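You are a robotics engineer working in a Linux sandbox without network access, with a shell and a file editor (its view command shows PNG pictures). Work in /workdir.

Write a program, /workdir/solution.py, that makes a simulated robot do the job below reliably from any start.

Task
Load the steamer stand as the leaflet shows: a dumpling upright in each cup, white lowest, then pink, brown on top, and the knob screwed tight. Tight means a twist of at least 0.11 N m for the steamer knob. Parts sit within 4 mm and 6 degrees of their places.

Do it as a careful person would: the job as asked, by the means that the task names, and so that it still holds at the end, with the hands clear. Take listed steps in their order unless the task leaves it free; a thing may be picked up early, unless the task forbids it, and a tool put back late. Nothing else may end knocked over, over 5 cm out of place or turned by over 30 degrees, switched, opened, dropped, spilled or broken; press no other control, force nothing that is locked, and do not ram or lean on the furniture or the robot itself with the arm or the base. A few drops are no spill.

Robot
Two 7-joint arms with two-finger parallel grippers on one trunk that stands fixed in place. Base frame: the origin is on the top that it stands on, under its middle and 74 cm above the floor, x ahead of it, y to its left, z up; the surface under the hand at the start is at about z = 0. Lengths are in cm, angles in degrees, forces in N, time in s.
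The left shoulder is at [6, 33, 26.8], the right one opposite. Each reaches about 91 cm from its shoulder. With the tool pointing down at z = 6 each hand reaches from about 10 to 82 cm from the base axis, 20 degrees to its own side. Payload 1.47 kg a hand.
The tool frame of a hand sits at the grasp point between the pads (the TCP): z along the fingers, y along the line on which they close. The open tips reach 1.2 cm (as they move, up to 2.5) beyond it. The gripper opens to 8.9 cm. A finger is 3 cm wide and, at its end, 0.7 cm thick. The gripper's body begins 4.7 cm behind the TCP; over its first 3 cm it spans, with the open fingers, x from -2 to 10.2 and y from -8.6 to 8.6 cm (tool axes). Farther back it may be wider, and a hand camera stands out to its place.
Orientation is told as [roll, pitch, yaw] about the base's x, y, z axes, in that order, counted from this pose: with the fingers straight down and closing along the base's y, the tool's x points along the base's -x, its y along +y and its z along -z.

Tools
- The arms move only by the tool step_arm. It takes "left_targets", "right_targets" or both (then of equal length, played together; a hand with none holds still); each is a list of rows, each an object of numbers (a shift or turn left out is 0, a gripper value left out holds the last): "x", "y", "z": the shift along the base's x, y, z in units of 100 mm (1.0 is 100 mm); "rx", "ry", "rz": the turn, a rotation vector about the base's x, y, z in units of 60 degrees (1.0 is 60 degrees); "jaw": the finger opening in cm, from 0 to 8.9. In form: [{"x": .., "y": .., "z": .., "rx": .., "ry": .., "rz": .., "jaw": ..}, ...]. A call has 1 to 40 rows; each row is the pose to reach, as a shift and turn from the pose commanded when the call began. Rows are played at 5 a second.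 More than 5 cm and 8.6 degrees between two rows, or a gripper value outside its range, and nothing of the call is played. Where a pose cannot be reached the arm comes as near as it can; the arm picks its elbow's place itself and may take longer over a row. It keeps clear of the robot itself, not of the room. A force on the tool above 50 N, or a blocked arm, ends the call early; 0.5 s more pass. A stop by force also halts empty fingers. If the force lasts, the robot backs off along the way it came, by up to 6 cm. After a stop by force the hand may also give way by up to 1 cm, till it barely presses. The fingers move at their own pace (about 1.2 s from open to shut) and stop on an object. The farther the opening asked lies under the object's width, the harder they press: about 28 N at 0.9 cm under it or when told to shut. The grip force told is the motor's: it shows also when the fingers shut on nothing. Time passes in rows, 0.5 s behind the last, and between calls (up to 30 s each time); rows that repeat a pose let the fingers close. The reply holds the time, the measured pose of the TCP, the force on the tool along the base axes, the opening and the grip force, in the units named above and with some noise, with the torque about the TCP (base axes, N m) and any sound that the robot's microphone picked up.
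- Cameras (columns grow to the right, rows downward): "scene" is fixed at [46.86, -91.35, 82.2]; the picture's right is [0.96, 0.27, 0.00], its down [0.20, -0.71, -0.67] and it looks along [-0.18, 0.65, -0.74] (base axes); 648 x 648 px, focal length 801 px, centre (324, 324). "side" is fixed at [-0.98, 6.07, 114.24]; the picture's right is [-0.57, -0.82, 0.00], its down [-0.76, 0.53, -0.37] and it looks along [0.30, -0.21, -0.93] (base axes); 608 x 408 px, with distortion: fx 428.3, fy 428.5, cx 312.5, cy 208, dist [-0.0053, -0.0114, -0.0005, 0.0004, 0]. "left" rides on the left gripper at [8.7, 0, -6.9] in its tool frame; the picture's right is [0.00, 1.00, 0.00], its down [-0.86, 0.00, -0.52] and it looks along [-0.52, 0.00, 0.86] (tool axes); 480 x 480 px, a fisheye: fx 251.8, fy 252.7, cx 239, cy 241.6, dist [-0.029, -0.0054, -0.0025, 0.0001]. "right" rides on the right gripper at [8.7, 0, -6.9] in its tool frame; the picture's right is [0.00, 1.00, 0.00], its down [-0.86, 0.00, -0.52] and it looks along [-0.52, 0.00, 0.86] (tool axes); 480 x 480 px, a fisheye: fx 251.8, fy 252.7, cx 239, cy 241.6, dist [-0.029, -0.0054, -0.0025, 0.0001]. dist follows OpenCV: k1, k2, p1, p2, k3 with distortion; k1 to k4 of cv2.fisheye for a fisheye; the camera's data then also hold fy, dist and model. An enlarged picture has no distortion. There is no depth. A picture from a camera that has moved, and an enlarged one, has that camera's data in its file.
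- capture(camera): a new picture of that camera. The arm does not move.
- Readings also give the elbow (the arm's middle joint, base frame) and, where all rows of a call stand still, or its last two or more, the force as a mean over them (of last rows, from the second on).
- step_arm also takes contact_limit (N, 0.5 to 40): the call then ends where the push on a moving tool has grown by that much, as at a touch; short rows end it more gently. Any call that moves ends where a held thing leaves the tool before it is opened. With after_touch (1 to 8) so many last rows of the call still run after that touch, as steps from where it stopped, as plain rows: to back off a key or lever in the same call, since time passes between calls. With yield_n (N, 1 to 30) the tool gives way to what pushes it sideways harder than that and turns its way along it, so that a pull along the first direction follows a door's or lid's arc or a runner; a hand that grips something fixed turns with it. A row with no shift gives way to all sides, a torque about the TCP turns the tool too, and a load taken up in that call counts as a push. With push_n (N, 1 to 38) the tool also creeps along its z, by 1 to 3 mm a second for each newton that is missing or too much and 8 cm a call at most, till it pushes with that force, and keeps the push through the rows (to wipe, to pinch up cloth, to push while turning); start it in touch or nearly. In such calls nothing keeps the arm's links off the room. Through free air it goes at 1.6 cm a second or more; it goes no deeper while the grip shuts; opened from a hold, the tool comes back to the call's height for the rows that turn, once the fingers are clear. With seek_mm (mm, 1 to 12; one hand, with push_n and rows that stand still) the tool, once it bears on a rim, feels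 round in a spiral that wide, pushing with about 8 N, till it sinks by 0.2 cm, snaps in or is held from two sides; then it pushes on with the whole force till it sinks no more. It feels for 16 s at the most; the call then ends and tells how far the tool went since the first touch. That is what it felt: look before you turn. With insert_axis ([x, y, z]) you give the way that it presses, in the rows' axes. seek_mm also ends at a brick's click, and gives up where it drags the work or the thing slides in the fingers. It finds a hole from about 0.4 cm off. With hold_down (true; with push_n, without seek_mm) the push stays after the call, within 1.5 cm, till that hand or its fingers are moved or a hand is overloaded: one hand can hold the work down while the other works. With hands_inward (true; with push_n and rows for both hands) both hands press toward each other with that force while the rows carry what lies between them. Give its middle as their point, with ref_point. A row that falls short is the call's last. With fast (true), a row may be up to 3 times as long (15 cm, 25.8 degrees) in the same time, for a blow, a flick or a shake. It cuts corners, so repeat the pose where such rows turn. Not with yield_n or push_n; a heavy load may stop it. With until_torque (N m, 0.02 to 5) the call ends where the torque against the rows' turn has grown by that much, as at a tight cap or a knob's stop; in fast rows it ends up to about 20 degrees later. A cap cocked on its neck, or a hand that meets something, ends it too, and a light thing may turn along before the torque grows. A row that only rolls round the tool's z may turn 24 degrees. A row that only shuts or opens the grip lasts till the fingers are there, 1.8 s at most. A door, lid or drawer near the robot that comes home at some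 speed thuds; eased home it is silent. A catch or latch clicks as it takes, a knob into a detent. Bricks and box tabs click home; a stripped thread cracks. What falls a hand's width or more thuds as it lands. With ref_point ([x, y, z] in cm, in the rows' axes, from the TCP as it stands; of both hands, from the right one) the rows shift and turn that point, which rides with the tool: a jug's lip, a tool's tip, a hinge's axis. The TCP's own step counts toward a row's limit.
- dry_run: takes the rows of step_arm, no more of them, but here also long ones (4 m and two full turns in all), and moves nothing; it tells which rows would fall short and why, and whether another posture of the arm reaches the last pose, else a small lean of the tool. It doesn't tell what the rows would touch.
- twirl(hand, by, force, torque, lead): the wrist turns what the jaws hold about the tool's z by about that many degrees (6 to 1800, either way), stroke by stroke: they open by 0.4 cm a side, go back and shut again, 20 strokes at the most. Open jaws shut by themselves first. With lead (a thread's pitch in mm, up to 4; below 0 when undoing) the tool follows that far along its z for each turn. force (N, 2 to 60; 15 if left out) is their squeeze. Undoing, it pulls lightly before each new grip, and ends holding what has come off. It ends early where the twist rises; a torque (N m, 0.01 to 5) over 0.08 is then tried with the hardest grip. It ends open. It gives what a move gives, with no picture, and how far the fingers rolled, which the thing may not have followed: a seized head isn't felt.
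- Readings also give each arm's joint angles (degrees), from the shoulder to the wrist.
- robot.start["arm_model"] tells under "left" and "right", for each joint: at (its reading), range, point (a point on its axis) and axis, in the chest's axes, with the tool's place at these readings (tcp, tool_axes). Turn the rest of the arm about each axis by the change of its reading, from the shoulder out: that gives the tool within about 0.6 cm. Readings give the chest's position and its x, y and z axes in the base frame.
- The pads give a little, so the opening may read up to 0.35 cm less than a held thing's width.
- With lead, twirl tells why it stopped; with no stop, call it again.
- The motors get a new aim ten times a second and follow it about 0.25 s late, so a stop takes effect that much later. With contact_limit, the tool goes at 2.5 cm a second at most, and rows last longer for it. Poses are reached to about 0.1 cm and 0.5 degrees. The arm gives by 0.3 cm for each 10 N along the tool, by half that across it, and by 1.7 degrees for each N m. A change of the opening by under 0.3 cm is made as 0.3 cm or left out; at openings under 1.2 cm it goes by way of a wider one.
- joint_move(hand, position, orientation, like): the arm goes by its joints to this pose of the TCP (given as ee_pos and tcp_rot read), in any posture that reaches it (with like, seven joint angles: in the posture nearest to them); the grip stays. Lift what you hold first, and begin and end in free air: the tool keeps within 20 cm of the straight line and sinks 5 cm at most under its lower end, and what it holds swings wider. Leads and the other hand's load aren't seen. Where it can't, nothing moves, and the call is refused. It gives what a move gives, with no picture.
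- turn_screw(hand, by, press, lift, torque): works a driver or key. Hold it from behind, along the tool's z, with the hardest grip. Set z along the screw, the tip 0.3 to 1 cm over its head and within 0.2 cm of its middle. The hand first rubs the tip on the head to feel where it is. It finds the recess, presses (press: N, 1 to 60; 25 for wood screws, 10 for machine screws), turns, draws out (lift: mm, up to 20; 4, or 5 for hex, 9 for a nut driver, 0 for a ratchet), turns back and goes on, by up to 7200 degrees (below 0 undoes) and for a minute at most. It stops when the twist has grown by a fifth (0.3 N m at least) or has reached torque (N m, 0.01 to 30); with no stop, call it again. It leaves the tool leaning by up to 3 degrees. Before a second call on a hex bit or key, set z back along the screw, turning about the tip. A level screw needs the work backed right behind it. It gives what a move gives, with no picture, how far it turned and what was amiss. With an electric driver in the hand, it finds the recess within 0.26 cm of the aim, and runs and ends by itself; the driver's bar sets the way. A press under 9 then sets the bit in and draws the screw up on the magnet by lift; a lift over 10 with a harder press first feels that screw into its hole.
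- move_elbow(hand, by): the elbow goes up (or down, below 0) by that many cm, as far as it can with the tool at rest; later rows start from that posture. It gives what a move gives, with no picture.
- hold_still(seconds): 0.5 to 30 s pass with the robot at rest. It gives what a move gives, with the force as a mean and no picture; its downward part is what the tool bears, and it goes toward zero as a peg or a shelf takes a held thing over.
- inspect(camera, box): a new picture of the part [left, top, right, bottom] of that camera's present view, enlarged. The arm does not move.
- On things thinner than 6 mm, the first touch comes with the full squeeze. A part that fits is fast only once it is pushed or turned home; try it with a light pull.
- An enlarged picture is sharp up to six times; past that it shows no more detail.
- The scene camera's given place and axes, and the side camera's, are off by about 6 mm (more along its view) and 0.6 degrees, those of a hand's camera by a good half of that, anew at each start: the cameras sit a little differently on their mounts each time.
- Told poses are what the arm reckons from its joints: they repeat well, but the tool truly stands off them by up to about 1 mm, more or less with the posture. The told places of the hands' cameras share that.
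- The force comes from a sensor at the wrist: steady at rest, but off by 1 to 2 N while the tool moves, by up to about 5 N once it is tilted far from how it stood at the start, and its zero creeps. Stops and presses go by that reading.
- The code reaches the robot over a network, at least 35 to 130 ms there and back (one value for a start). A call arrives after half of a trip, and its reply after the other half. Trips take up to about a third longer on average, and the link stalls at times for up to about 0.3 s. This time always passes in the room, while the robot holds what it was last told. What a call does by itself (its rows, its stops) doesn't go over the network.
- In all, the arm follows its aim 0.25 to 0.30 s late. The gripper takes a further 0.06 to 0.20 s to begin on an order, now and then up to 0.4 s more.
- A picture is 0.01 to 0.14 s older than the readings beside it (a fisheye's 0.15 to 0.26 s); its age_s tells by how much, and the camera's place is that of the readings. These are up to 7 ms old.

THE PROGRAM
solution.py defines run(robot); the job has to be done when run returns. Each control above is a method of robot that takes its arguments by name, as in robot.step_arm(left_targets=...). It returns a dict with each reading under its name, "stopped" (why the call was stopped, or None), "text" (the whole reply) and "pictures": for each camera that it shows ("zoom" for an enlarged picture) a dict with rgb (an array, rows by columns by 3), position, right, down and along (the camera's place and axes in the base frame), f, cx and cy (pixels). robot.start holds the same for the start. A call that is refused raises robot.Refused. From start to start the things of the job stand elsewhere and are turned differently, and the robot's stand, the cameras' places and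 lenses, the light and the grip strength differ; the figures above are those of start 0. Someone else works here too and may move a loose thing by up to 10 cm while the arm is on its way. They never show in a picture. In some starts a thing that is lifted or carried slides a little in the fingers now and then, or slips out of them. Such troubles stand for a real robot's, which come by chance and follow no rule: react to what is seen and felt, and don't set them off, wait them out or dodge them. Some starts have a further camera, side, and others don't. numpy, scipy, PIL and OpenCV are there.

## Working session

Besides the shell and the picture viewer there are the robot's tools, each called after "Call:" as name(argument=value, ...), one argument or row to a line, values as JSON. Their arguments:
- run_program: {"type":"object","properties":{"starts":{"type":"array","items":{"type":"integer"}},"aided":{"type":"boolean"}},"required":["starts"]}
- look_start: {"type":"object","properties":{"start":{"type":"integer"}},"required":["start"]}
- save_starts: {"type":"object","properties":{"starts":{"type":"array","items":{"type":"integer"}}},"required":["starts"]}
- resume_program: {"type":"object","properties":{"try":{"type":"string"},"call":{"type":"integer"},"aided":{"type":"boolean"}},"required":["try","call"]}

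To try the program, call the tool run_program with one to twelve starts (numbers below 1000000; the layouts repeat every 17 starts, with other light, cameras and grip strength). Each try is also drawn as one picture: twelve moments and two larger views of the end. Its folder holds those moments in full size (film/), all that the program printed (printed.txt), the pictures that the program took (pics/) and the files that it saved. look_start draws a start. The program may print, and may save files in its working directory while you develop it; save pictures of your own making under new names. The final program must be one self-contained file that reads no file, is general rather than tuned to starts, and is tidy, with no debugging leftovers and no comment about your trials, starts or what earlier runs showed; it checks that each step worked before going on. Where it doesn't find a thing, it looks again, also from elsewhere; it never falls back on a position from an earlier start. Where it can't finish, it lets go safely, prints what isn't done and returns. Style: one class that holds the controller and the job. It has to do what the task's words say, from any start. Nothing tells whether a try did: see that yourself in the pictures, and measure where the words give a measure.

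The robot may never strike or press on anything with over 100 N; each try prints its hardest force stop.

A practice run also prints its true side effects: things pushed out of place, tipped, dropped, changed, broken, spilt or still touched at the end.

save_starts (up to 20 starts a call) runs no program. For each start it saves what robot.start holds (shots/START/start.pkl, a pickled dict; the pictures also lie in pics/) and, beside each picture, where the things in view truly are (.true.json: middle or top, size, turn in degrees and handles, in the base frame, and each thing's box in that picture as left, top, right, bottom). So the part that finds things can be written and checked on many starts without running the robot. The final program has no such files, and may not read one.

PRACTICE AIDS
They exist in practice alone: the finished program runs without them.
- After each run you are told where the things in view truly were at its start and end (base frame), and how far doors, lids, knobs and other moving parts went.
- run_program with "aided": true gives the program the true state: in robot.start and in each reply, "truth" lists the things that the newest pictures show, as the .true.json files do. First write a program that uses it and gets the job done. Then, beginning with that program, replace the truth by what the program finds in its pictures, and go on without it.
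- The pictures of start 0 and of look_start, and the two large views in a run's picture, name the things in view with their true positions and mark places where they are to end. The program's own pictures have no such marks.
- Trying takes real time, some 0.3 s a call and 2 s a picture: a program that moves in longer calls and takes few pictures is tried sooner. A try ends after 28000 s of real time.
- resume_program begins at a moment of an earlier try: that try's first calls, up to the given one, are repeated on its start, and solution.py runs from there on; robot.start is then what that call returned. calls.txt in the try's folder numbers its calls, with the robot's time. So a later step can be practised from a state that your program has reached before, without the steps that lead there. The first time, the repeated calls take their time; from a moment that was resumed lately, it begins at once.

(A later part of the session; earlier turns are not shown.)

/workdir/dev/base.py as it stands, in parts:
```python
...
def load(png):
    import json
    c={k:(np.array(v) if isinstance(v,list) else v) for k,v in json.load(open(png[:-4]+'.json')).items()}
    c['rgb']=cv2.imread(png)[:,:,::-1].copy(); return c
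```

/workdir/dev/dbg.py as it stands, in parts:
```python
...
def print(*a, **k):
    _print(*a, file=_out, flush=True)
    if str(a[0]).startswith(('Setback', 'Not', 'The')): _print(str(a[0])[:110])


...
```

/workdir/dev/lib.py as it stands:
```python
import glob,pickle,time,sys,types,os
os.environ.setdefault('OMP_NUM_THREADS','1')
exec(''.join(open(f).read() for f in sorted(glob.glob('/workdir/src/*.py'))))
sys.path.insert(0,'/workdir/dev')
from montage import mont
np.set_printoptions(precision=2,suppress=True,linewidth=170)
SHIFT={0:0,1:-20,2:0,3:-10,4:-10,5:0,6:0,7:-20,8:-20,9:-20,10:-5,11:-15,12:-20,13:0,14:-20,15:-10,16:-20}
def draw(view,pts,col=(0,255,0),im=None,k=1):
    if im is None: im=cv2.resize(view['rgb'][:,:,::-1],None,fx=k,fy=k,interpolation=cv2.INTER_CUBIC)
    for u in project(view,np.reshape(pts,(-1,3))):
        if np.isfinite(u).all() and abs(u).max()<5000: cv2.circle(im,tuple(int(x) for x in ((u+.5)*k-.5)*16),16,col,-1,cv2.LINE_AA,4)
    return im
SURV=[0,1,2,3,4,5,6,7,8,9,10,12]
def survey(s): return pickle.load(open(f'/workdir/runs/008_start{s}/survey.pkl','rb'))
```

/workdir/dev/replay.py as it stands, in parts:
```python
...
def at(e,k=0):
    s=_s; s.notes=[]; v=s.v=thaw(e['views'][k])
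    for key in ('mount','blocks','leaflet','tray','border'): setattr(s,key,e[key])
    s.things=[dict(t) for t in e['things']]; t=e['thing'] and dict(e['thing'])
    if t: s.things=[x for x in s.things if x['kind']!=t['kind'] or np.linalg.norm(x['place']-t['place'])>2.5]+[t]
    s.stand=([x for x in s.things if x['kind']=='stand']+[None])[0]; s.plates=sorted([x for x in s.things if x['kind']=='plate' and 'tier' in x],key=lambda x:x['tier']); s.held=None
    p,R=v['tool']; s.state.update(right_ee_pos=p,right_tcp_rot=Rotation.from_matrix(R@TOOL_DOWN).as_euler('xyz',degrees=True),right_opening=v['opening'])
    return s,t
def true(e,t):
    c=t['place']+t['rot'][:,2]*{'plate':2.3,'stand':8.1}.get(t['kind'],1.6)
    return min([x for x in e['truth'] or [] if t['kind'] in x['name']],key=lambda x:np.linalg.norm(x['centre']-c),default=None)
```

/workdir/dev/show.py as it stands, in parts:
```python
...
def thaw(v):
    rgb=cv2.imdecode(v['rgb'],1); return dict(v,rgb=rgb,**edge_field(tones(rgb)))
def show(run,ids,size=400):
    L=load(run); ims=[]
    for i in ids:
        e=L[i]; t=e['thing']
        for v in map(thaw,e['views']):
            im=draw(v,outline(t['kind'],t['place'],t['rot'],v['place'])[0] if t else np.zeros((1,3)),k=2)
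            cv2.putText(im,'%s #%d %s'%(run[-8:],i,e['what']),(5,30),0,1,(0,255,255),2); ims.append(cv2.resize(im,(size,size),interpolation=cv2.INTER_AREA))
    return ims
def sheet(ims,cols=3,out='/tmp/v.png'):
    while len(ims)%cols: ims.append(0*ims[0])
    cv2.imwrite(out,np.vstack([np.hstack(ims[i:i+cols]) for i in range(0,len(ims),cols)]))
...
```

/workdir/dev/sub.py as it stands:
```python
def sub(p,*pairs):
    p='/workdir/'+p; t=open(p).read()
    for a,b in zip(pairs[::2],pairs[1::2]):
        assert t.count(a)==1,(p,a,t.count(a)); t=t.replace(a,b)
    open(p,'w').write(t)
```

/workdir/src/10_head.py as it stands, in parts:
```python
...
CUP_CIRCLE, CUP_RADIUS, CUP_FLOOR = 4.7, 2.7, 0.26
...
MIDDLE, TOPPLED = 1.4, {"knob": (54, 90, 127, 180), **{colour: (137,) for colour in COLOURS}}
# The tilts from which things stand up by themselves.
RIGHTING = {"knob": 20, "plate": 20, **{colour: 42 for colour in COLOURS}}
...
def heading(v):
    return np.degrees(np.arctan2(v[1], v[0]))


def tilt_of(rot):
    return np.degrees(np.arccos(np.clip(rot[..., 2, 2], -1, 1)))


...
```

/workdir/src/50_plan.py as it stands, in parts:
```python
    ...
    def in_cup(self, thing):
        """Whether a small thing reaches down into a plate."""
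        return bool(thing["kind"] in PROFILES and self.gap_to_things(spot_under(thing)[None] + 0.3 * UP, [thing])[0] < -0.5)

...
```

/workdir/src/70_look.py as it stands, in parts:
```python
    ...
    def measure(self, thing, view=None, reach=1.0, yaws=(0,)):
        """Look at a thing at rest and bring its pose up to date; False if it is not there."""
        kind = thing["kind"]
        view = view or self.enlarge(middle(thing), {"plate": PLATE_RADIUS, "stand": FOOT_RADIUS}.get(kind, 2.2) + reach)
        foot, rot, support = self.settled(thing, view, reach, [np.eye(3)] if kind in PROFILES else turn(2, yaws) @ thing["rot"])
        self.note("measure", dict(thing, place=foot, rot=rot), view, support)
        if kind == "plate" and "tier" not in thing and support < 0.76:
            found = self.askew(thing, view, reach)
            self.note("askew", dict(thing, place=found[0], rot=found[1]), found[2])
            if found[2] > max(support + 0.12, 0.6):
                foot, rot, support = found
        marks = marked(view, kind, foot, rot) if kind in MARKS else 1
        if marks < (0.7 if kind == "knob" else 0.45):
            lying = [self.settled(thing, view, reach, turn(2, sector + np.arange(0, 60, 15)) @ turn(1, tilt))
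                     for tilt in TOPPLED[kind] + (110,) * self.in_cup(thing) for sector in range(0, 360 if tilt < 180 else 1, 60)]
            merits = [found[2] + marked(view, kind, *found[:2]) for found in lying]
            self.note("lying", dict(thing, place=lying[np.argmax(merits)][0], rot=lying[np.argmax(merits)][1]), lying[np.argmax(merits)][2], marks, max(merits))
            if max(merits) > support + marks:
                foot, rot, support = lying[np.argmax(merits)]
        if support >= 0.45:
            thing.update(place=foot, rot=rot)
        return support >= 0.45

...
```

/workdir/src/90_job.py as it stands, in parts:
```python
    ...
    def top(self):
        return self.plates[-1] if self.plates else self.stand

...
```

```bash
cd /workdir; cat dev/raw.py dev/replay.py dev/show.py; python dev/raw.py 041_start46:27,28,29,36; sed -n 20,110p runs/041_start46/log.txt | cut -c1-170
```

```text
exec(open('/workdir/dev/show.py').read().split("if __name__")[0])
ims=[]
for a in sys.argv[1:]:
    r,i=a.split(':'); L=load(r)
    for k in map(int,i.split(',')):
        e=L[k]; im=cv2.resize(thaw(e['views'][0])['rgb'][...,::-1],(330,330),interpolation=cv2.INTER_AREA); cv2.putText(im,'%s #%d'%(r[-2:],k),(5,20),0,0.6,(0,255,255),2); ims.append(im)
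sheet(ims,4)
exec(open('/workdir/dev/show.py').read().split("if __name__")[0])
class Replay(Steamer):
    def note(s,what,*a): s.notes.append((what,*a))
    def enlarge(s,*a): return s.v
    def capture(s): return s.v
_d=pickle.load(open('/workdir/shots/0/start.pkl','rb')); _s=Replay(types.SimpleNamespace(start=_d))
def at(e,k=0):
    s=_s; s.notes=[]; v=s.v=thaw(e['views'][k])
    for key in ('mount','blocks','leaflet','tray','border'): setattr(s,key,e[key])
    s.things=[dict(t) for t in e['things']]; t=e['thing'] and dict(e['thing'])
    if t: s.things=[x for x in s.things if x['kind']!=t['kind'] or np.linalg.norm(x['place']-t['place'])>2.5]+[t]
    s.stand=([x for x in s.things if x['kind']=='stand']+[None])[0]; s.plates=sorted([x for x in s.things if x['kind']=='plate' and 'tier' in x],key=lambda x:x['tier']); s.held=None
    p,R=v['tool']; s.state.update(right_ee_pos=p,right_tcp_rot=Rotation.from_matrix(R@TOOL_DOWN).as_euler('xyz',degrees=True),right_opening=v['opening'])
    return s,t
def true(e,t):
    c=t['place']+t['rot'][:,2]*{'plate':2.3,'stand':8.1}.get(t['kind'],1.6)
    return min([x for x in e['truth'] or [] if t['kind'] in x['name']],key=lambda x:np.linalg.norm(x['centre']-c),default=None)
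exec(open('/workdir/dev/lib.py').read())
def load(run): return pickle.load(open(glob.glob(f'/workdir/runs/{run}/log.pkl')[0],'rb'))
def thaw(v):
    rgb=cv2.imdecode(v['rgb'],1); return dict(v,rgb=rgb,**edge_field(tones(rgb)))
def show(run,ids,size=400):
    L=load(run); ims=[]
    for i in ids:
        e=L[i]; t=e['thing']
        for v in map(thaw,e['views']):
            im=draw(v,outline(t['kind'],t['place'],t['rot'],v['place'])[0] if t else np.zeros((1,3)),k=2)
            cv2.putText(im,'%s #%d %s'%(run[-8:],i,e['what']),(5,30),0,1,(0,255,255),2); ims.append(cv2.resize(im,(size,size),interpolation=cv2.INTER_AREA))
    return ims
def sheet(ims,cols=3,out='/tmp/v.png'):
    while len(ims)%cols: ims.append(0*ims[0])
    cv2.imwrite(out,np.vstack([np.hstack(ims[i:i+cols]) for i in range(0,len(ims),cols)]))
if __name__=='__main__':
    ims=[]
    for a in sys.argv[1:]:
        r,i=a.split(':'); ims+=show(r,[int(x) for x in i.split(',')])
    sheet(ims)
Setback: injected.
 110.7 c78 map      #7 17 counter -79.69999999999983 leaflet [ 55.2 -55.8] st(22,-26) pl(45,-3) pl(46,-22) pl(21,-7) br(40,-62) br(34,-62) pi(27,-70) br(41,-69) kn(43,-37
 116.7 c81 measure  #8 plate [44.49 -3.24 -0.03] sup 0.98 est-true [ 0.09 -0.04 -0.03] tilt 0/0 dyaw 0
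 116.7 c81 tint     steel [-0.18  0.02  0.02]
 116.7 c81 tint     steel [-0.18  0.03  0.02]
 120.2 c84 measure  #9 plate [ 45.56 -22.2   -0.01] sup 0.98 est-true [ 0.06 -0.   -0.01] tilt 0/0 dyaw 0
 120.2 c84 tint     steel [-0.19  0.02  0.03]
 120.2 c84 tint     steel [-0.3   0.02  0.02]
 124.6 c87 measure  #10 plate [21.09 -6.77 -0.01] sup 0.95 est-true [ 0.09  0.03 -0.01] tilt 0/0 dyaw 0
SAVED state87.pkl t 124.6 call 87
 134.8 c92 measure  #11 plate [21.05 -6.79 -0.01] sup 0.85 est-true [ 0.05  0.01 -0.01] tilt 0/0 dyaw 0
 136.8 c94 measure  #12 plate [21.03 -6.79  0.03] sup 0.81 est-true [0.03 0.01 0.03] tilt 0/0 dyaw 0
 141.6 c97 gripped  plate w 1.63 g 27.7 F [-0.1, -0.4, 0.8] T [-0.1, 0.02, 0.02]
 145.4 c100 held     #13 plate [21.03 -6.79  7.  ] sup 0.69 est-true [0.04 0.02 0.  ] tilt 0/1 dyaw -0
 150.5 c105 held     #14 plate [ 21.63 -25.82  17.23] sup 0.70 est-true [ 0.03 -0.02  0.03] tilt 0/0 dyaw 0
 150.5 c105 measure  #15 stand [ 21.45 -25.8    0.  ] sup 0.86 est-true [-0.15  0.    0.  ] tilt 0/0
 152.2 c107 held     #16 plate [ 21.43 -25.81  16.88] sup 0.69 est-true [ 0.02 -0.01 -0.02] tilt 0/0 dyaw 0
 152.2 c107 measure  #17 stand [ 21.43 -25.79   0.  ] sup 0.85 est-true [-0.17  0.01  0.  ] tilt 0/0
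 157.4 c110 held     #18 plate [ 21.45 -25.81  15.28] sup 0.70 est-true [-0.05 -0.01 -0.02] tilt 0/0 dyaw -0
 157.4 c110 peck     plate 0.0 0.0 [ 21.45 -25.81  15.28] w 1.63 g 28.1 F [0.3, -0.5, -1.2] T [0.05, 0.0, -0.02]
 164.3 c111   STOP step_arm stopped in row 29 (right hand): the force on the tool changed by as much as was asked; the comm [21.98, -25.15, 5.88] w 1.63 g 27.8
 164.3 c111 down     plate [ 21.43 -25.82   1.16] w 1.63 g 27.8 F [-0.2, -0.5, 0.6] T [0.02, -0.01, -0.01]
 169.1 c115 measure  #19 plate [ 21.43 -25.77   1.16] sup 0.83 est-true [-0.07  0.03 -0.04] tilt 0/0 dyaw -0
 177.2 c122 measure  #20 white [ 22.69 -38.05   0.  ] sup 0.66 est-true [-0.01 -0.05  0.  ] tilt 0/0
 179.0 c124 measure  #21 white [ 22.63 -38.02   0.  ] sup 0.56 est-true [-0.07 -0.02  0.  ] tilt 0/0
 184.1 c127 gripped  white w 2.91 g 8.3 F [0.6, 0.0, 1.2] T [0.01, 0.08, 0.04]
 187.8 c130 held     #22 white [ 22.64 -37.97   6.97] sup 0.68 est-true [-0.05  0.02 -0.03] tilt 1/0
INJECT drop white [ 24.71 -24.94  18.62] stand [ 21.43 -25.77   0.  ]
       SOUND heard: thud
Setback: injected.
 207.8 c150 map      #23 16 counter -79.69999999999983 leaflet [ 55.2 -55.8] st(21,-26) pl(46,-22) pl(45,-3) br(34,-62) br(40,-62) pi(20,-48) pi(44,-45) br(41,-69) pi(27,
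 212.8 c153 measure  #24 plate [ 45.57 -22.17  -0.03] sup 0.98 est-true [ 0.07  0.03 -0.03] tilt 0/0 dyaw 0
 212.8 c153 tint     steel [-0.2   0.02  0.02]
 212.8 c153 tint     steel [-0.32  0.03  0.02]
 216.2 c156 measure  #25 plate [44.48 -3.26 -0.01] sup 0.98 est-true [ 0.08 -0.06 -0.01] tilt 0/0 dyaw 0
 216.2 c156 tint     steel [-0.19  0.03  0.02]
 216.2 c156 tint     steel [-0.23  0.02  0.02]
 216.2 c156 tint     steel [-0.24  0.03  0.02]
 216.2 c156 tint     steel [-0.12  0.03  0.02]
 216.2 c156 tint     steel [-0.18  0.03  0.02]
 221.4 c159 measure  #26 plate [ 21.47 -25.87   1.17] sup 0.94 est-true [ 0.07 -0.07 -0.03] tilt 0/0 dyaw -0
 221.4 c159 measure  #27 white [ 25.37 -28.09   1.46] sup 0.81 est-true [-0.13 -0.39 -0.34] tilt 0/39
 221.4 c159 lying    LYING tilt 143 head -157 sup 0.84 upmarks -0.10 merit 0.84 est-true [-0.47 -0.37 -0.45] tilt 143/39
 221.4 c159 reviewed seen 0.58 off 0.81 out -0.37 side 0.72 tilt 39 z 3.4
SAVED state159.pkl t 221.4 call 159
 230.0 c165 measure  #28 white [ 25.53 -27.88   1.39] sup 0.71 est-true [ 0.03 -0.18 -0.41] tilt 0/39
 230.0 c165 lying    LYING tilt 118 head 45 sup 0.79 upmarks -0.02 merit 0.79 est-true [ 0.06  0.01 -0.31] tilt 118/39
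 239.4 c170 measure  #29 white [ 25.14 -28.13   1.58] sup 0.48 est-true [-0.36 -0.43 -0.22] tilt 0/39
 239.4 c170 lying    LYING tilt 104 head 146 sup 0.39 upmarks -0.23 merit 0.81 est-true [ 0.93 -1.27 -0.2 ] tilt 104/39
Setback: the white dumpling is not where it was.
 256.1 c185 map      #30 16 counter -79.69999999999983 leaflet [ 55.2 -55.8] st(21,-26) pl(44,-3) pl(45,-22) br(34,-62) br(40,-62) pi(27,-70) br(41,-69) kn(42,-37) pi(44,
 261.7 c188 measure  #31 plate [44.51 -3.24 -0.05] sup 0.98 est-true [ 0.11 -0.04 -0.05] tilt 0/0 dyaw 0
 261.7 c188 tint     steel [-0.2   0.02  0.02]
 265.2 c191 measure  #32 plate [ 45.57 -22.2   -0.03] sup 0.98 est-true [ 0.07  0.   -0.03] tilt 0/0 dyaw 0
 265.2 c191 tint     steel [-0.3   0.02  0.02]
 265.2 c191 tint     steel [-0.32  0.02  0.02]
 270.5 c194 measure  #33 plate [ 21.45 -25.76   1.18] sup 0.93 est-true [ 0.05  0.04 -0.02] tilt 0/0 dyaw -0
 270.5 c194 measure  #34 white [ 25.32 -27.92   1.46] sup 0.87 est-true [-0.18 -0.22 -0.34] tilt 0/39
 270.5 c194 lying    LYING tilt 139 head -17 sup 0.87 upmarks -0.06 merit 0.87 est-true [ 0.06 -0.28 -0.44] tilt 139/39
 270.5 c194 reviewed seen 1.58 off 0.81 out 0.55 side -0.60 tilt 39 z 3.4
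 270.5 c194 tint     steel [-0.14  0.01  0.02]
SAVED state194.pkl t 270.5 call 194
 279.4 c199 measure  #35 white [ 25.04 -27.89   1.47] sup 0.53 est-true [-0.46 -0.19 -0.33] tilt 0/39
 279.4 c199 lying    LYING tilt 100 head -52 sup 0.55 upmarks -0.02 merit 0.76 est-true [ 0.18 -0.58 -0.19] tilt 100/39
 285.1 c203 measure  #36 white [ 25.07 -27.56   1.52] sup 0.66 est-true [-0.43  0.14 -0.28] tilt 0/39
 285.1 c203 lying    LYING tilt 104 head -66 sup 0.61 upmarks -0.02 merit 0.85 est-true [ 0.02 -0.62 -0.26] tilt 104/39
 289.3 c205 measure  #37 white [ 25.05 -27.53   1.47] sup 0.43 est-true [-0.45  0.17 -0.33] tilt 0/39
 289.3 c205 lying    LYING tilt 104 head -43 sup 0.59 upmarks -0.19 merit 0.80 est-true [ 0.27 -0.64 -0.25] tilt 104/39
 294.8 c206   STOP step_arm stopped in row 15 (right hand): the force on the tool changed by as much as was asked; the comm [26.18, -29.29, 5.26] w 4.64 g 0.0
Setback: the fingers met something on their way to the white dumpling.
 315.2 c221 map      #38 16 counter -79.69999999999983 leaflet [ 55.2 -55.8] st(22,-26) pl(45,-3) pl(46,-22) br(34,-62) br(40,-62) pi(27,-70) kn(43,-37) pi(20,-48) pi(44,
 321.0 c224 measure  #39 plate [44.5  -3.23 -0.03] sup 0.98 est-true [ 0.1  -0.03 -0.03] tilt 0/0 dyaw 0
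 321.0 c224 tint     steel [-0.2   0.02  0.02]
 321.0 c224 tint     steel [-0.14  0.03  0.02]
 321.0 c224 tint     steel [-0.19  0.03  0.02]
 324.5 c227 measure  #40 plate [ 45.55 -22.21   0.  ] sup 0.97 est-true [ 0.05 -0.01  0.  ] tilt 0/0 dyaw 0
 329.4 c230 measure  #41 plate [ 21.48 -25.84   1.18] sup 0.94 est-true [-0.02 -0.04 -0.02] tilt 0/0 dyaw -0
 329.4 c230 measure  #42 white [ 25.35 -28.1    1.46] sup 0.83 est-true [-0.15 -0.4  -0.34] tilt 0/39
 329.4 c230 lying    LYING tilt 145 head -160 sup 0.84 upmarks -0.09 merit 0.84 est-true [-0.48 -0.35 -0.41] tilt 145/39
 329.4 c230 reviewed seen 0.59 off 0.80 out -0.26 side 0.75 tilt 39 z 3.4
SAVED state230.pkl t 329.4 call 230
 338.2 c236 measure  #43 white [ 25.52 -27.89   1.37] sup 0.73 est-true [ 0.02 -0.19 -0.43] tilt 0/39
 338.2 c236 lying    LYING tilt 118 head 44 sup 0.78 upmarks -0.01 merit 0.78 est-true [ 0.05  0.   -0.32] tilt 118/39
 347.8 c241 measure  #44 white [ 25.15 -28.13   1.58] sup 0.49 est-true [-0.35 -0.43 -0.22] tilt 0/39
 347.8 c241 lying    LYING tilt 104 head 146 sup 0.37 upmarks -0.22 merit 0.80 est-true [ 0.94 -1.22 -0.17] tilt 104/39
Setback: the white dumpling is not where it was.
 365.0 c256 map      #45 16 counter -79.69999999999983 leaflet [ 55.2 -55.8] st(22,-26) pl(45,-22) pl(45,-3) pi(27,-70) br(34,-62) br(40,-62) pi(44,-45) kn(42,-37) br(41,
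 370.6 c259 measure  #46 plate [ 45.56 -22.2   -0.01] sup 0.98 est-true [ 0.06  0.   -0.01] tilt 0/0 dyaw 0
 370.6 c259 tint     steel [-0.19  0.03  0.02]
 370.6 c259 tint     steel [-0.28  0.02  0.02]
 370.6 c259 tint     steel [-0.31  0.02  0.03]
```

View /tmp/v.png

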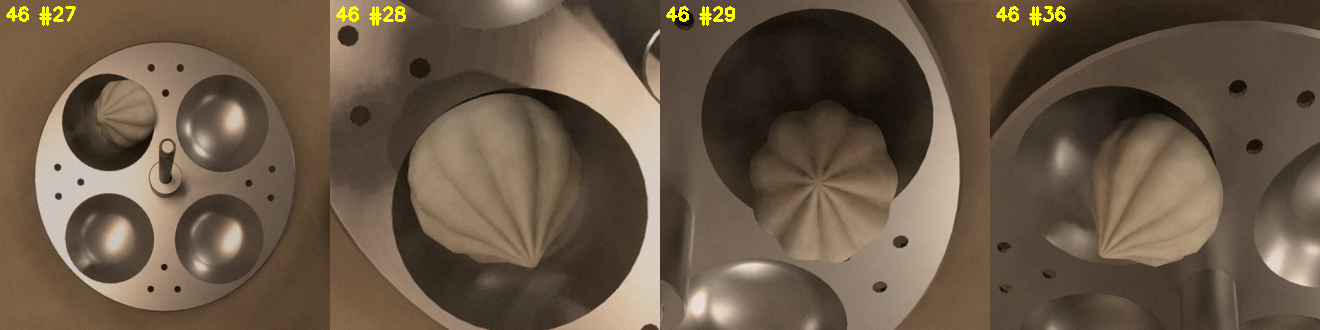

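```bash
cd /workdir; cat dev/sub.py; grep -n "def in_cup" -A6 src/*.py; cat dev/lib.py | head -20
python - <<'E'
exec(open('dev/sub.py').read())
sub('src/70_look.py','TOPPLED[kind] + (110,) * self.in_cup(thing)','TOPPLED[kind] + CUPPED * self.in_cup(thing)')
sub('src/10_head.py','# The tilts from which things stand up','# In a cup they also come to rest at these.\nCUPPED = (35, 70, 110)\n# The tilts from which things stand up')
E
cat > dev/t23.py <<'E'
exec(open('/workdir/dev/replay.py').read())
import time
for a in sys.argv[1:]:
    r,i=a.split(':'); L=load(r)
    for k in map(int,i.split(',')):
        e=L[k]; s,t=at(e); T=true(e,t); t0=time.time()
        if s.in_cup(t): t['place'][2]=s.top()['place'][2]+CUP_FLOOR
        ok=s.measure(t,s.v,0.9)
        print(k,ok,'tilt %.0f/%s head %.0f'%(tilt_of(t['rot']),T and T['tilt'],heading(t['rot'][:,2])),T and (t['place']+1.6*t['rot'][:,2]-T['centre']).round(2),[np.round(n[2:] if n[0]=='lying' else n[-1],2) for n in s.notes],'%.1fs'%(time.time()-t0))
E
python dev/t23.py 041_start46:27,28,29,34,35,36,37,42,43,44
```

```text
def sub(p,*pairs):
    p='/workdir/'+p; t=open(p).read()
    for a,b in zip(pairs[::2],pairs[1::2]):
        assert t.count(a)==1,(p,a,t.count(a)); t=t.replace(a,b)
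    open(p,'w').write(t)
src/50_plan.py:62:    def in_cup(self, thing):
src/50_plan.py-63-        """Whether a small thing reaches down into a plate."""
src/50_plan.py-64-        return bool(thing["kind"] in PROFILES and self.gap_to_things(spot_under(thing)[None] + 0.3 * UP, [thing])[0] < -0.5)
src/50_plan.py-65-
src/50_plan.py-66-    def outside_tray(self, p):
src/50_plan.py-67-        centre, axes = self.tray
src/50_plan.py-68-        out = abs((p - centre) @ axes)[..., :2] - TRAY_HALF + TRAY_CORNER
import glob,pickle,time,sys,types,os
os.environ.setdefault('OMP_NUM_THREADS','1')
exec(''.join(open(f).read() for f in sorted(glob.glob('/workdir/src/*.py'))))
sys.path.insert(0,'/workdir/dev')
from montage import mont
np.set_printoptions(precision=2,suppress=True,linewidth=170)
SHIFT={0:0,1:-20,2:0,3:-10,4:-10,5:0,6:0,7:-20,8:-20,9:-20,10:-5,11:-15,12:-20,13:0,14:-20,15:-10,16:-20}
def draw(view,pts,col=(0,255,0),im=None,k=1):
    if im is None: im=cv2.resize(view['rgb'][:,:,::-1],None,fx=k,fy=k,interpolation=cv2.INTER_CUBIC)
    for u in project(view,np.reshape(pts,(-1,3))):
        if np.isfinite(u).all() and abs(u).max()<5000: cv2.circle(im,tuple(int(x) for x in ((u+.5)*k-.5)*16),16,col,-1,cv2.LINE_AA,4)
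    return im
SURV=[0,1,2,3,4,5,6,7,8,9,10,12]
def survey(s): return pickle.load(open(f'/workdir/runs/008_start{s}/survey.pkl','rb'))
27 True tilt 63/39 head 45 [ 0.07 -0.02  0.01] [np.float64(0.81), array([ 0.7 , -0.1 ,  1.16])] 3.7s
28 True tilt 38/39 head 52 [ 0.01 -0.01  0.01] [np.float64(0.0), array([ 0.8 , -0.02,  1.68])] 3.8s
29 True tilt 36/39 head 46 [0.04 0.03 0.1 ] [np.float64(0.5), array([ 0.58, -0.24,  1.19])] 4.2s
34 True tilt 30/39 head 33 [ 0.   -0.08  0.12] [np.float64(0.86), array([ 0.86, -0.06,  1.24])] 3.8s
35 True tilt 38/39 head 63 [-0.05 -0.03  0.06] [np.float64(0.0), array([0.74, 0.01, 1.45])] 3.8s
36 True tilt 40/39 head 50 [ 0.02 -0.05  0.08] [np.float64(0.63), array([ 0.79, -0.02,  1.68])] 3.6s
37 True tilt 39/39 head 50 [ 0.01 -0.03  0.07] [np.float64(0.39), array([ 0.77, -0.18,  1.66])] 3.6s
42 True tilt 63/39 head 45 [ 0.04 -0.04  0.02] [np.float64(0.82), array([ 0.72, -0.09,  1.2 ])] 3.7s
43 True tilt 38/39 head 50 [-0.02 -0.    0.03] [np.float64(0.0), array([ 0.88, -0.  ,  1.76])] 3.5s
44 True tilt 34/39 head 73 [-0.09  0.09  0.12] [np.float64(0.46), array([ 0.57, -0.23,  0.75])] 4.2s
```

```bash
cd /workdir; sed -n 222,292p runs/041_start49/log.txt | grep -v tint | cut -c1-170
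```

```text
 682.4 c502 measure  #115 white [ 28.76 -12.3    1.46] sup 0.85 est-true [ 0.06  0.   -0.04] tilt 0/0
 682.4 c502 reviewed seen 0.09 off 0.06 out 0.06 side -0.01 tilt 0 z 3.1
 689.0 c507 measure  #116 plate [ 45.31 -12.3   -0.04] sup 0.83 est-true [ 0.01 -0.1  -0.04] tilt 0/0 dyaw -0
 690.8 c509 measure  #117 plate [ 45.32 -12.28  -0.01] sup 0.76 est-true [ 0.02 -0.08 -0.01] tilt 0/0 dyaw -0
 690.8 c509 askew    [ 45.33 -12.26  -0.  ] sup 0.76 est-true [ 0.02 -0.07 -0.  ] tilt 0/0 dyaw -0
 696.0 c512 gripped  plate w 1.8 g 25.7 F [0.2, 0.7, 0.2] T [-0.13, 0.08, -0.09]
 699.6 c515 held     #118 plate [ 45.28 -12.29   6.97] sup 0.68 est-true [-0.02 -0.09 -0.03] tilt 0/0 dyaw -0
INJECT drop plate [ 34.55 -11.89  17.59] stand [ 24.1  -12.39   0.  ]
Setback: injected.
 720.0 c535 map      #119 16 counter -69.69999999999969 leaflet [ 54.6 -45.2] st(24,-12) pl(46,6) br(28,-52) br(37,-52) pi(26,-30) br(41,-45) pi(8,-45) pi(43,-35) pi(47,-
 728.7 c539 measure  #120 plate [46.36  5.89 -0.02] sup 0.98 est-true [ 0.06 -0.11 -0.02] tilt 0/0 dyaw 0
 731.9 c542 measure  #121 plate [ 24.06 -12.43   1.21] sup 0.72 est-true [-0.04 -0.03  0.01] tilt 0/2 dyaw -0
 731.9 c542 measure  #122 white [24.17 -7.87  1.46] sup 0.85 est-true [-0.03 -0.07 -0.04] tilt 0/2
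 731.9 c542 lying    no tilt 141 head -31 sup 0.87 upmarks 0.42 merit 0.87 est-true [ 0.18 -0.27 -0.13] tilt 141/2
 731.9 c542 reviewed seen 0.22 off 0.21 out -0.18 side 0.10 tilt 2 z 3.1
 731.9 c542 measure  #123 white [ 19.26 -12.5    1.46] sup 0.89 est-true [-0.04 -0.   -0.24] tilt 0/2
 731.9 c542 reviewed seen 0.10 off 0.10 out 0.10 side 0.02 tilt 2 z 3.3
 731.9 c542 measure  #124 white [ 24.24 -17.15   1.46] sup 0.86 est-true [-0.06 -0.05 -0.04] tilt 0/2
 731.9 c542 reviewed seen 0.14 off 0.12 out -0.12 side 0.00 tilt 2 z 3.1
 731.9 c542 measure  #125 white [ 29.62 -16.33   2.6 ] sup 0.49 est-true [ 1.02 -4.13  1.2 ] tilt 0/2
 731.9 c542 lying    LYING tilt 136 head -147 sup 0.53 upmarks -0.03 merit 0.53 est-true [ 0.73 -4.09  1.03] tilt 136/2
 731.9 c542 reviewed seen 2.39 off 0.23 out 0.20 side -0.12 tilt 2 z 3.0
SAVED state542.pkl t 731.9 call 542
 743.0 c548 measure  #126 white [ 30.36 -17.13   2.6 ] sup 0.40 est-true [ 1.76 -4.93  1.2 ] tilt 0/2
 743.0 c548 lying    LYING tilt 142 head 119 sup 0.47 upmarks -0.13 merit 0.47 est-true [ 1.45 -4.78  1.03] tilt 142/2
 751.6 c552 measure  #127 white [ 29.63 -18.     2.48] sup 0.27 est-true [ 5.33 -0.9   0.98] tilt 0/2
 751.6 c552 lying    LYING tilt 131 head -15 sup 0.38 upmarks 0.01 merit 0.38 est-true [ 1.24 -4.86  0.95] tilt 131/2
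Setback: the white dumpling is not where it was.
 769.9 c567 map      #128 16 counter -69.69999999999969 leaflet [ 54.6 -45.2] st(24,-12) pl(46,6) pl(33,-14) br(28,-52) br(37,-52) kn(16,-30) br(41,-45) pi(7,-46) pi(47,-
 776.9 c571 measure  #129 plate [46.36  5.91 -0.03] sup 0.98 est-true [ 0.06 -0.09 -0.03] tilt 0/0 dyaw 0
 780.0 c574 measure  #130 plate [ 33.47 -13.77   0.  ] sup 0.37 est-true [-0.63 -0.27 -1.6 ] tilt 0/21 dyaw 6
 780.0 c574 askew    [ 33.26 -13.43   1.71] sup 0.89 est-true [-0.03 -0.07 -0.04] tilt 21/21 dyaw 4
 780.0 c574 measure  #131 white [ 38.42 -14.94   1.11] sup 0.32 est-true [ 9.82 -2.74 -0.29] tilt 0/2
 780.0 c574 lying    LYING tilt 109 head -111 sup 0.33 upmarks -0.10 merit 0.57 est-true [ 9.55 -2.99 -0.29] tilt 109/2
 785.2 c577 measure  #132 plate [ 24.05 -12.41   1.19] sup 0.94 est-true [-0.05 -0.01 -0.01] tilt 0/2 dyaw -0
 785.2 c577 measure  #133 white [24.15 -7.84  1.46] sup 0.83 est-true [-0.05 -0.04 -0.04] tilt 0/2
 785.2 c577 lying    no tilt 136 head 2 sup 0.86 upmarks 0.40 merit 0.86 est-true [ 0.23 -0.09 -0.16] tilt 136/2
 785.2 c577 reviewed seen 0.20 off 0.21 out -0.18 side 0.10 tilt 2 z 3.1
 785.2 c577 measure  #134 white [ 19.26 -12.48   1.46] sup 0.90 est-true [-0.04  0.02 -0.24] tilt 0/2
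 785.2 c577 reviewed seen 0.10 off 0.10 out 0.10 side 0.02 tilt 2 z 3.3
 785.2 c577 measure  #135 white [ 24.24 -17.13   1.46] sup 0.84 est-true [-0.06 -0.03 -0.04] tilt 0/2
 785.2 c577 reviewed seen 0.14 off 0.12 out -0.12 side 0.00 tilt 2 z 3.1
SAVED state577.pkl t 785.2 call 577
 793.5 c582 measure  #136 plate [ 33.26 -13.42   1.73] sup 0.84 est-true [-0.04 -0.06 -0.02] tilt 21/21 dyaw 4
 795.5 c584 measure  #137 plate [ 33.28 -13.43   1.75] sup 0.76 est-true [-0.01 -0.07  0.  ] tilt 21/21 dyaw 4
 800.2 c587 gripped  plate w 1.8 g 26.1 F [0.8, 1.0, 1.2] T [-0.06, 0.05, -0.06]
 804.2 c590 held     #138 plate [ 37.76 -13.88   8.74] sup 0.69 est-true [ 0.06 -0.02 -0.01] tilt 21/21 dyaw 4
 809.1 c595 held     #139 plate [ 24.06 -12.37  17.18] sup 0.68 est-true [-0.04  0.03 -0.02] tilt 0/0 dyaw -0
 809.1 c595 measure  #140 plate [ 24.06 -12.33   1.18] sup 0.87 est-true [ 0.06  0.07 -0.02] tilt 0/0 dyaw -0
 814.1 c598 held     #141 plate [ 24.03 -12.32  15.3 ] sup 0.68 est-true [0.03 0.09 0.  ] tilt 0/0 dyaw -0
 814.1 c598 peck     plate 0.0 0.0 [ 24.03 -12.32  15.3 ] w 1.8 g 25.5 F [0.7, 0.9, -0.8] T [-0.08, 0.07, -0.04]
 819.1 c599   STOP step_arm stopped in row 20 (right hand): the force on the tool changed by as much as was asked; the comm [24.69, -11.8, 10.44] w 1.8 g 25.6
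 819.1 c599 down     plate [ 24.06 -12.34   5.81] w 1.8 g 25.6 F [0.8, 0.4, 0.9] T [-0.06, 0.13, -0.06]
 823.2 c603 measure  #142 plate [ 24.1  -12.38   5.77] sup 0.79 est-true [ 0.    0.02 -0.03] tilt 0/0 dyaw -0
 833.6 c614 map      #143 16 counter -69.69999999999969 leaflet [ 54.6 -45.2] st(24,-12) pl(46,6) br(37,-52) br(28,-52) pi(26,-30) br(41,-45) pi(43,-35) pi(47,-29) kn(16,
 840.6 c618 measure  #144 plate [46.36  5.89 -0.05] sup 0.98 est-true [ 0.06 -0.11 -0.05] tilt 0/0 dyaw 0
```

```bash
cd /workdir; for k in white pink brown knob; do echo $k; for f in runs/03[5-9]_*/log.txt runs/04*/log.txt; do awk -v k=$k '$3=="measure"{m=$0; kind=$5; for(i=1;i<=NF;i++) if($i=="sup") s=$(i+1)} $3=="lying"&&$4=="LYING"{for(i=1;i<=NF;i++) if($i=="sup") s=$(i+1)"L"} $3=="reviewed"&&kind==k{print s}' $f; done | sort | head -22 | tr '\n' ' '; echo; done; grep -n "INJECT" runs/041_start50/log.txt; python - <<'E'
exec(open('/workdir/dev/show.py').read().split("if __name__")[0])
L=load('041_start50'); e=L[193]; print(e['what'],[ (t['name'],t['centre'],t['tilt']) for x in L[190:] for t in x['truth'] or [] if 'knob' in t['name']][-3:])
sheet([thaw(v)['rgb'][...,::-1].copy() for v in e['views']],3)
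E
```

```text
white
0.53L 0.56L 0.57 0.59L 0.60L 0.60L 0.61L 0.61L 0.62L 0.62L 0.62L 0.63L 0.63L 0.65L 0.65L 0.67L 0.69L 0.70L 0.70L 0.72L 0.83 0.83 
pink
0.57L 0.57L 0.59L 0.65L 0.66L 0.69L 0.73L 0.74L 0.82 0.83 0.83 0.83 0.83 0.83 0.84 0.84 0.85 0.85 0.85 0.85 0.85 0.85 
brown
0.51L 0.57L 0.58L 0.61L 0.64L 0.65L 0.66L 0.71 0.71L 0.72 0.74 0.75 0.75 0.76 0.76 0.76 0.76 0.77 0.77 0.77 0.78 0.78 
knob

15:INJECT drop plate [ 42.01 -29.23  15.75] stand [ 27.6 -36.4   0. ]
27:INJECT drop plate [ 31.2  -34.87  21.13] stand [ 27.6 -36.4   0. ]
50:INJECT drop white [ 26.92 -37.22  21.37] stand [ 27.21 -36.47   0.  ]
71:INJECT drop white [ 28.63 -42.6   15.42] stand [ 27.17 -36.42   0.  ]
97:INJECT drop white [ 37.26 -34.44  14.  ] stand [ 27.03 -36.18   0.  ]
254:INJECT skew
255:INJECT back
337:INJECT drop knob [ 29.86 -37.08  18.94] stand [ 27.07 -36.24   0.  ]
map []
```

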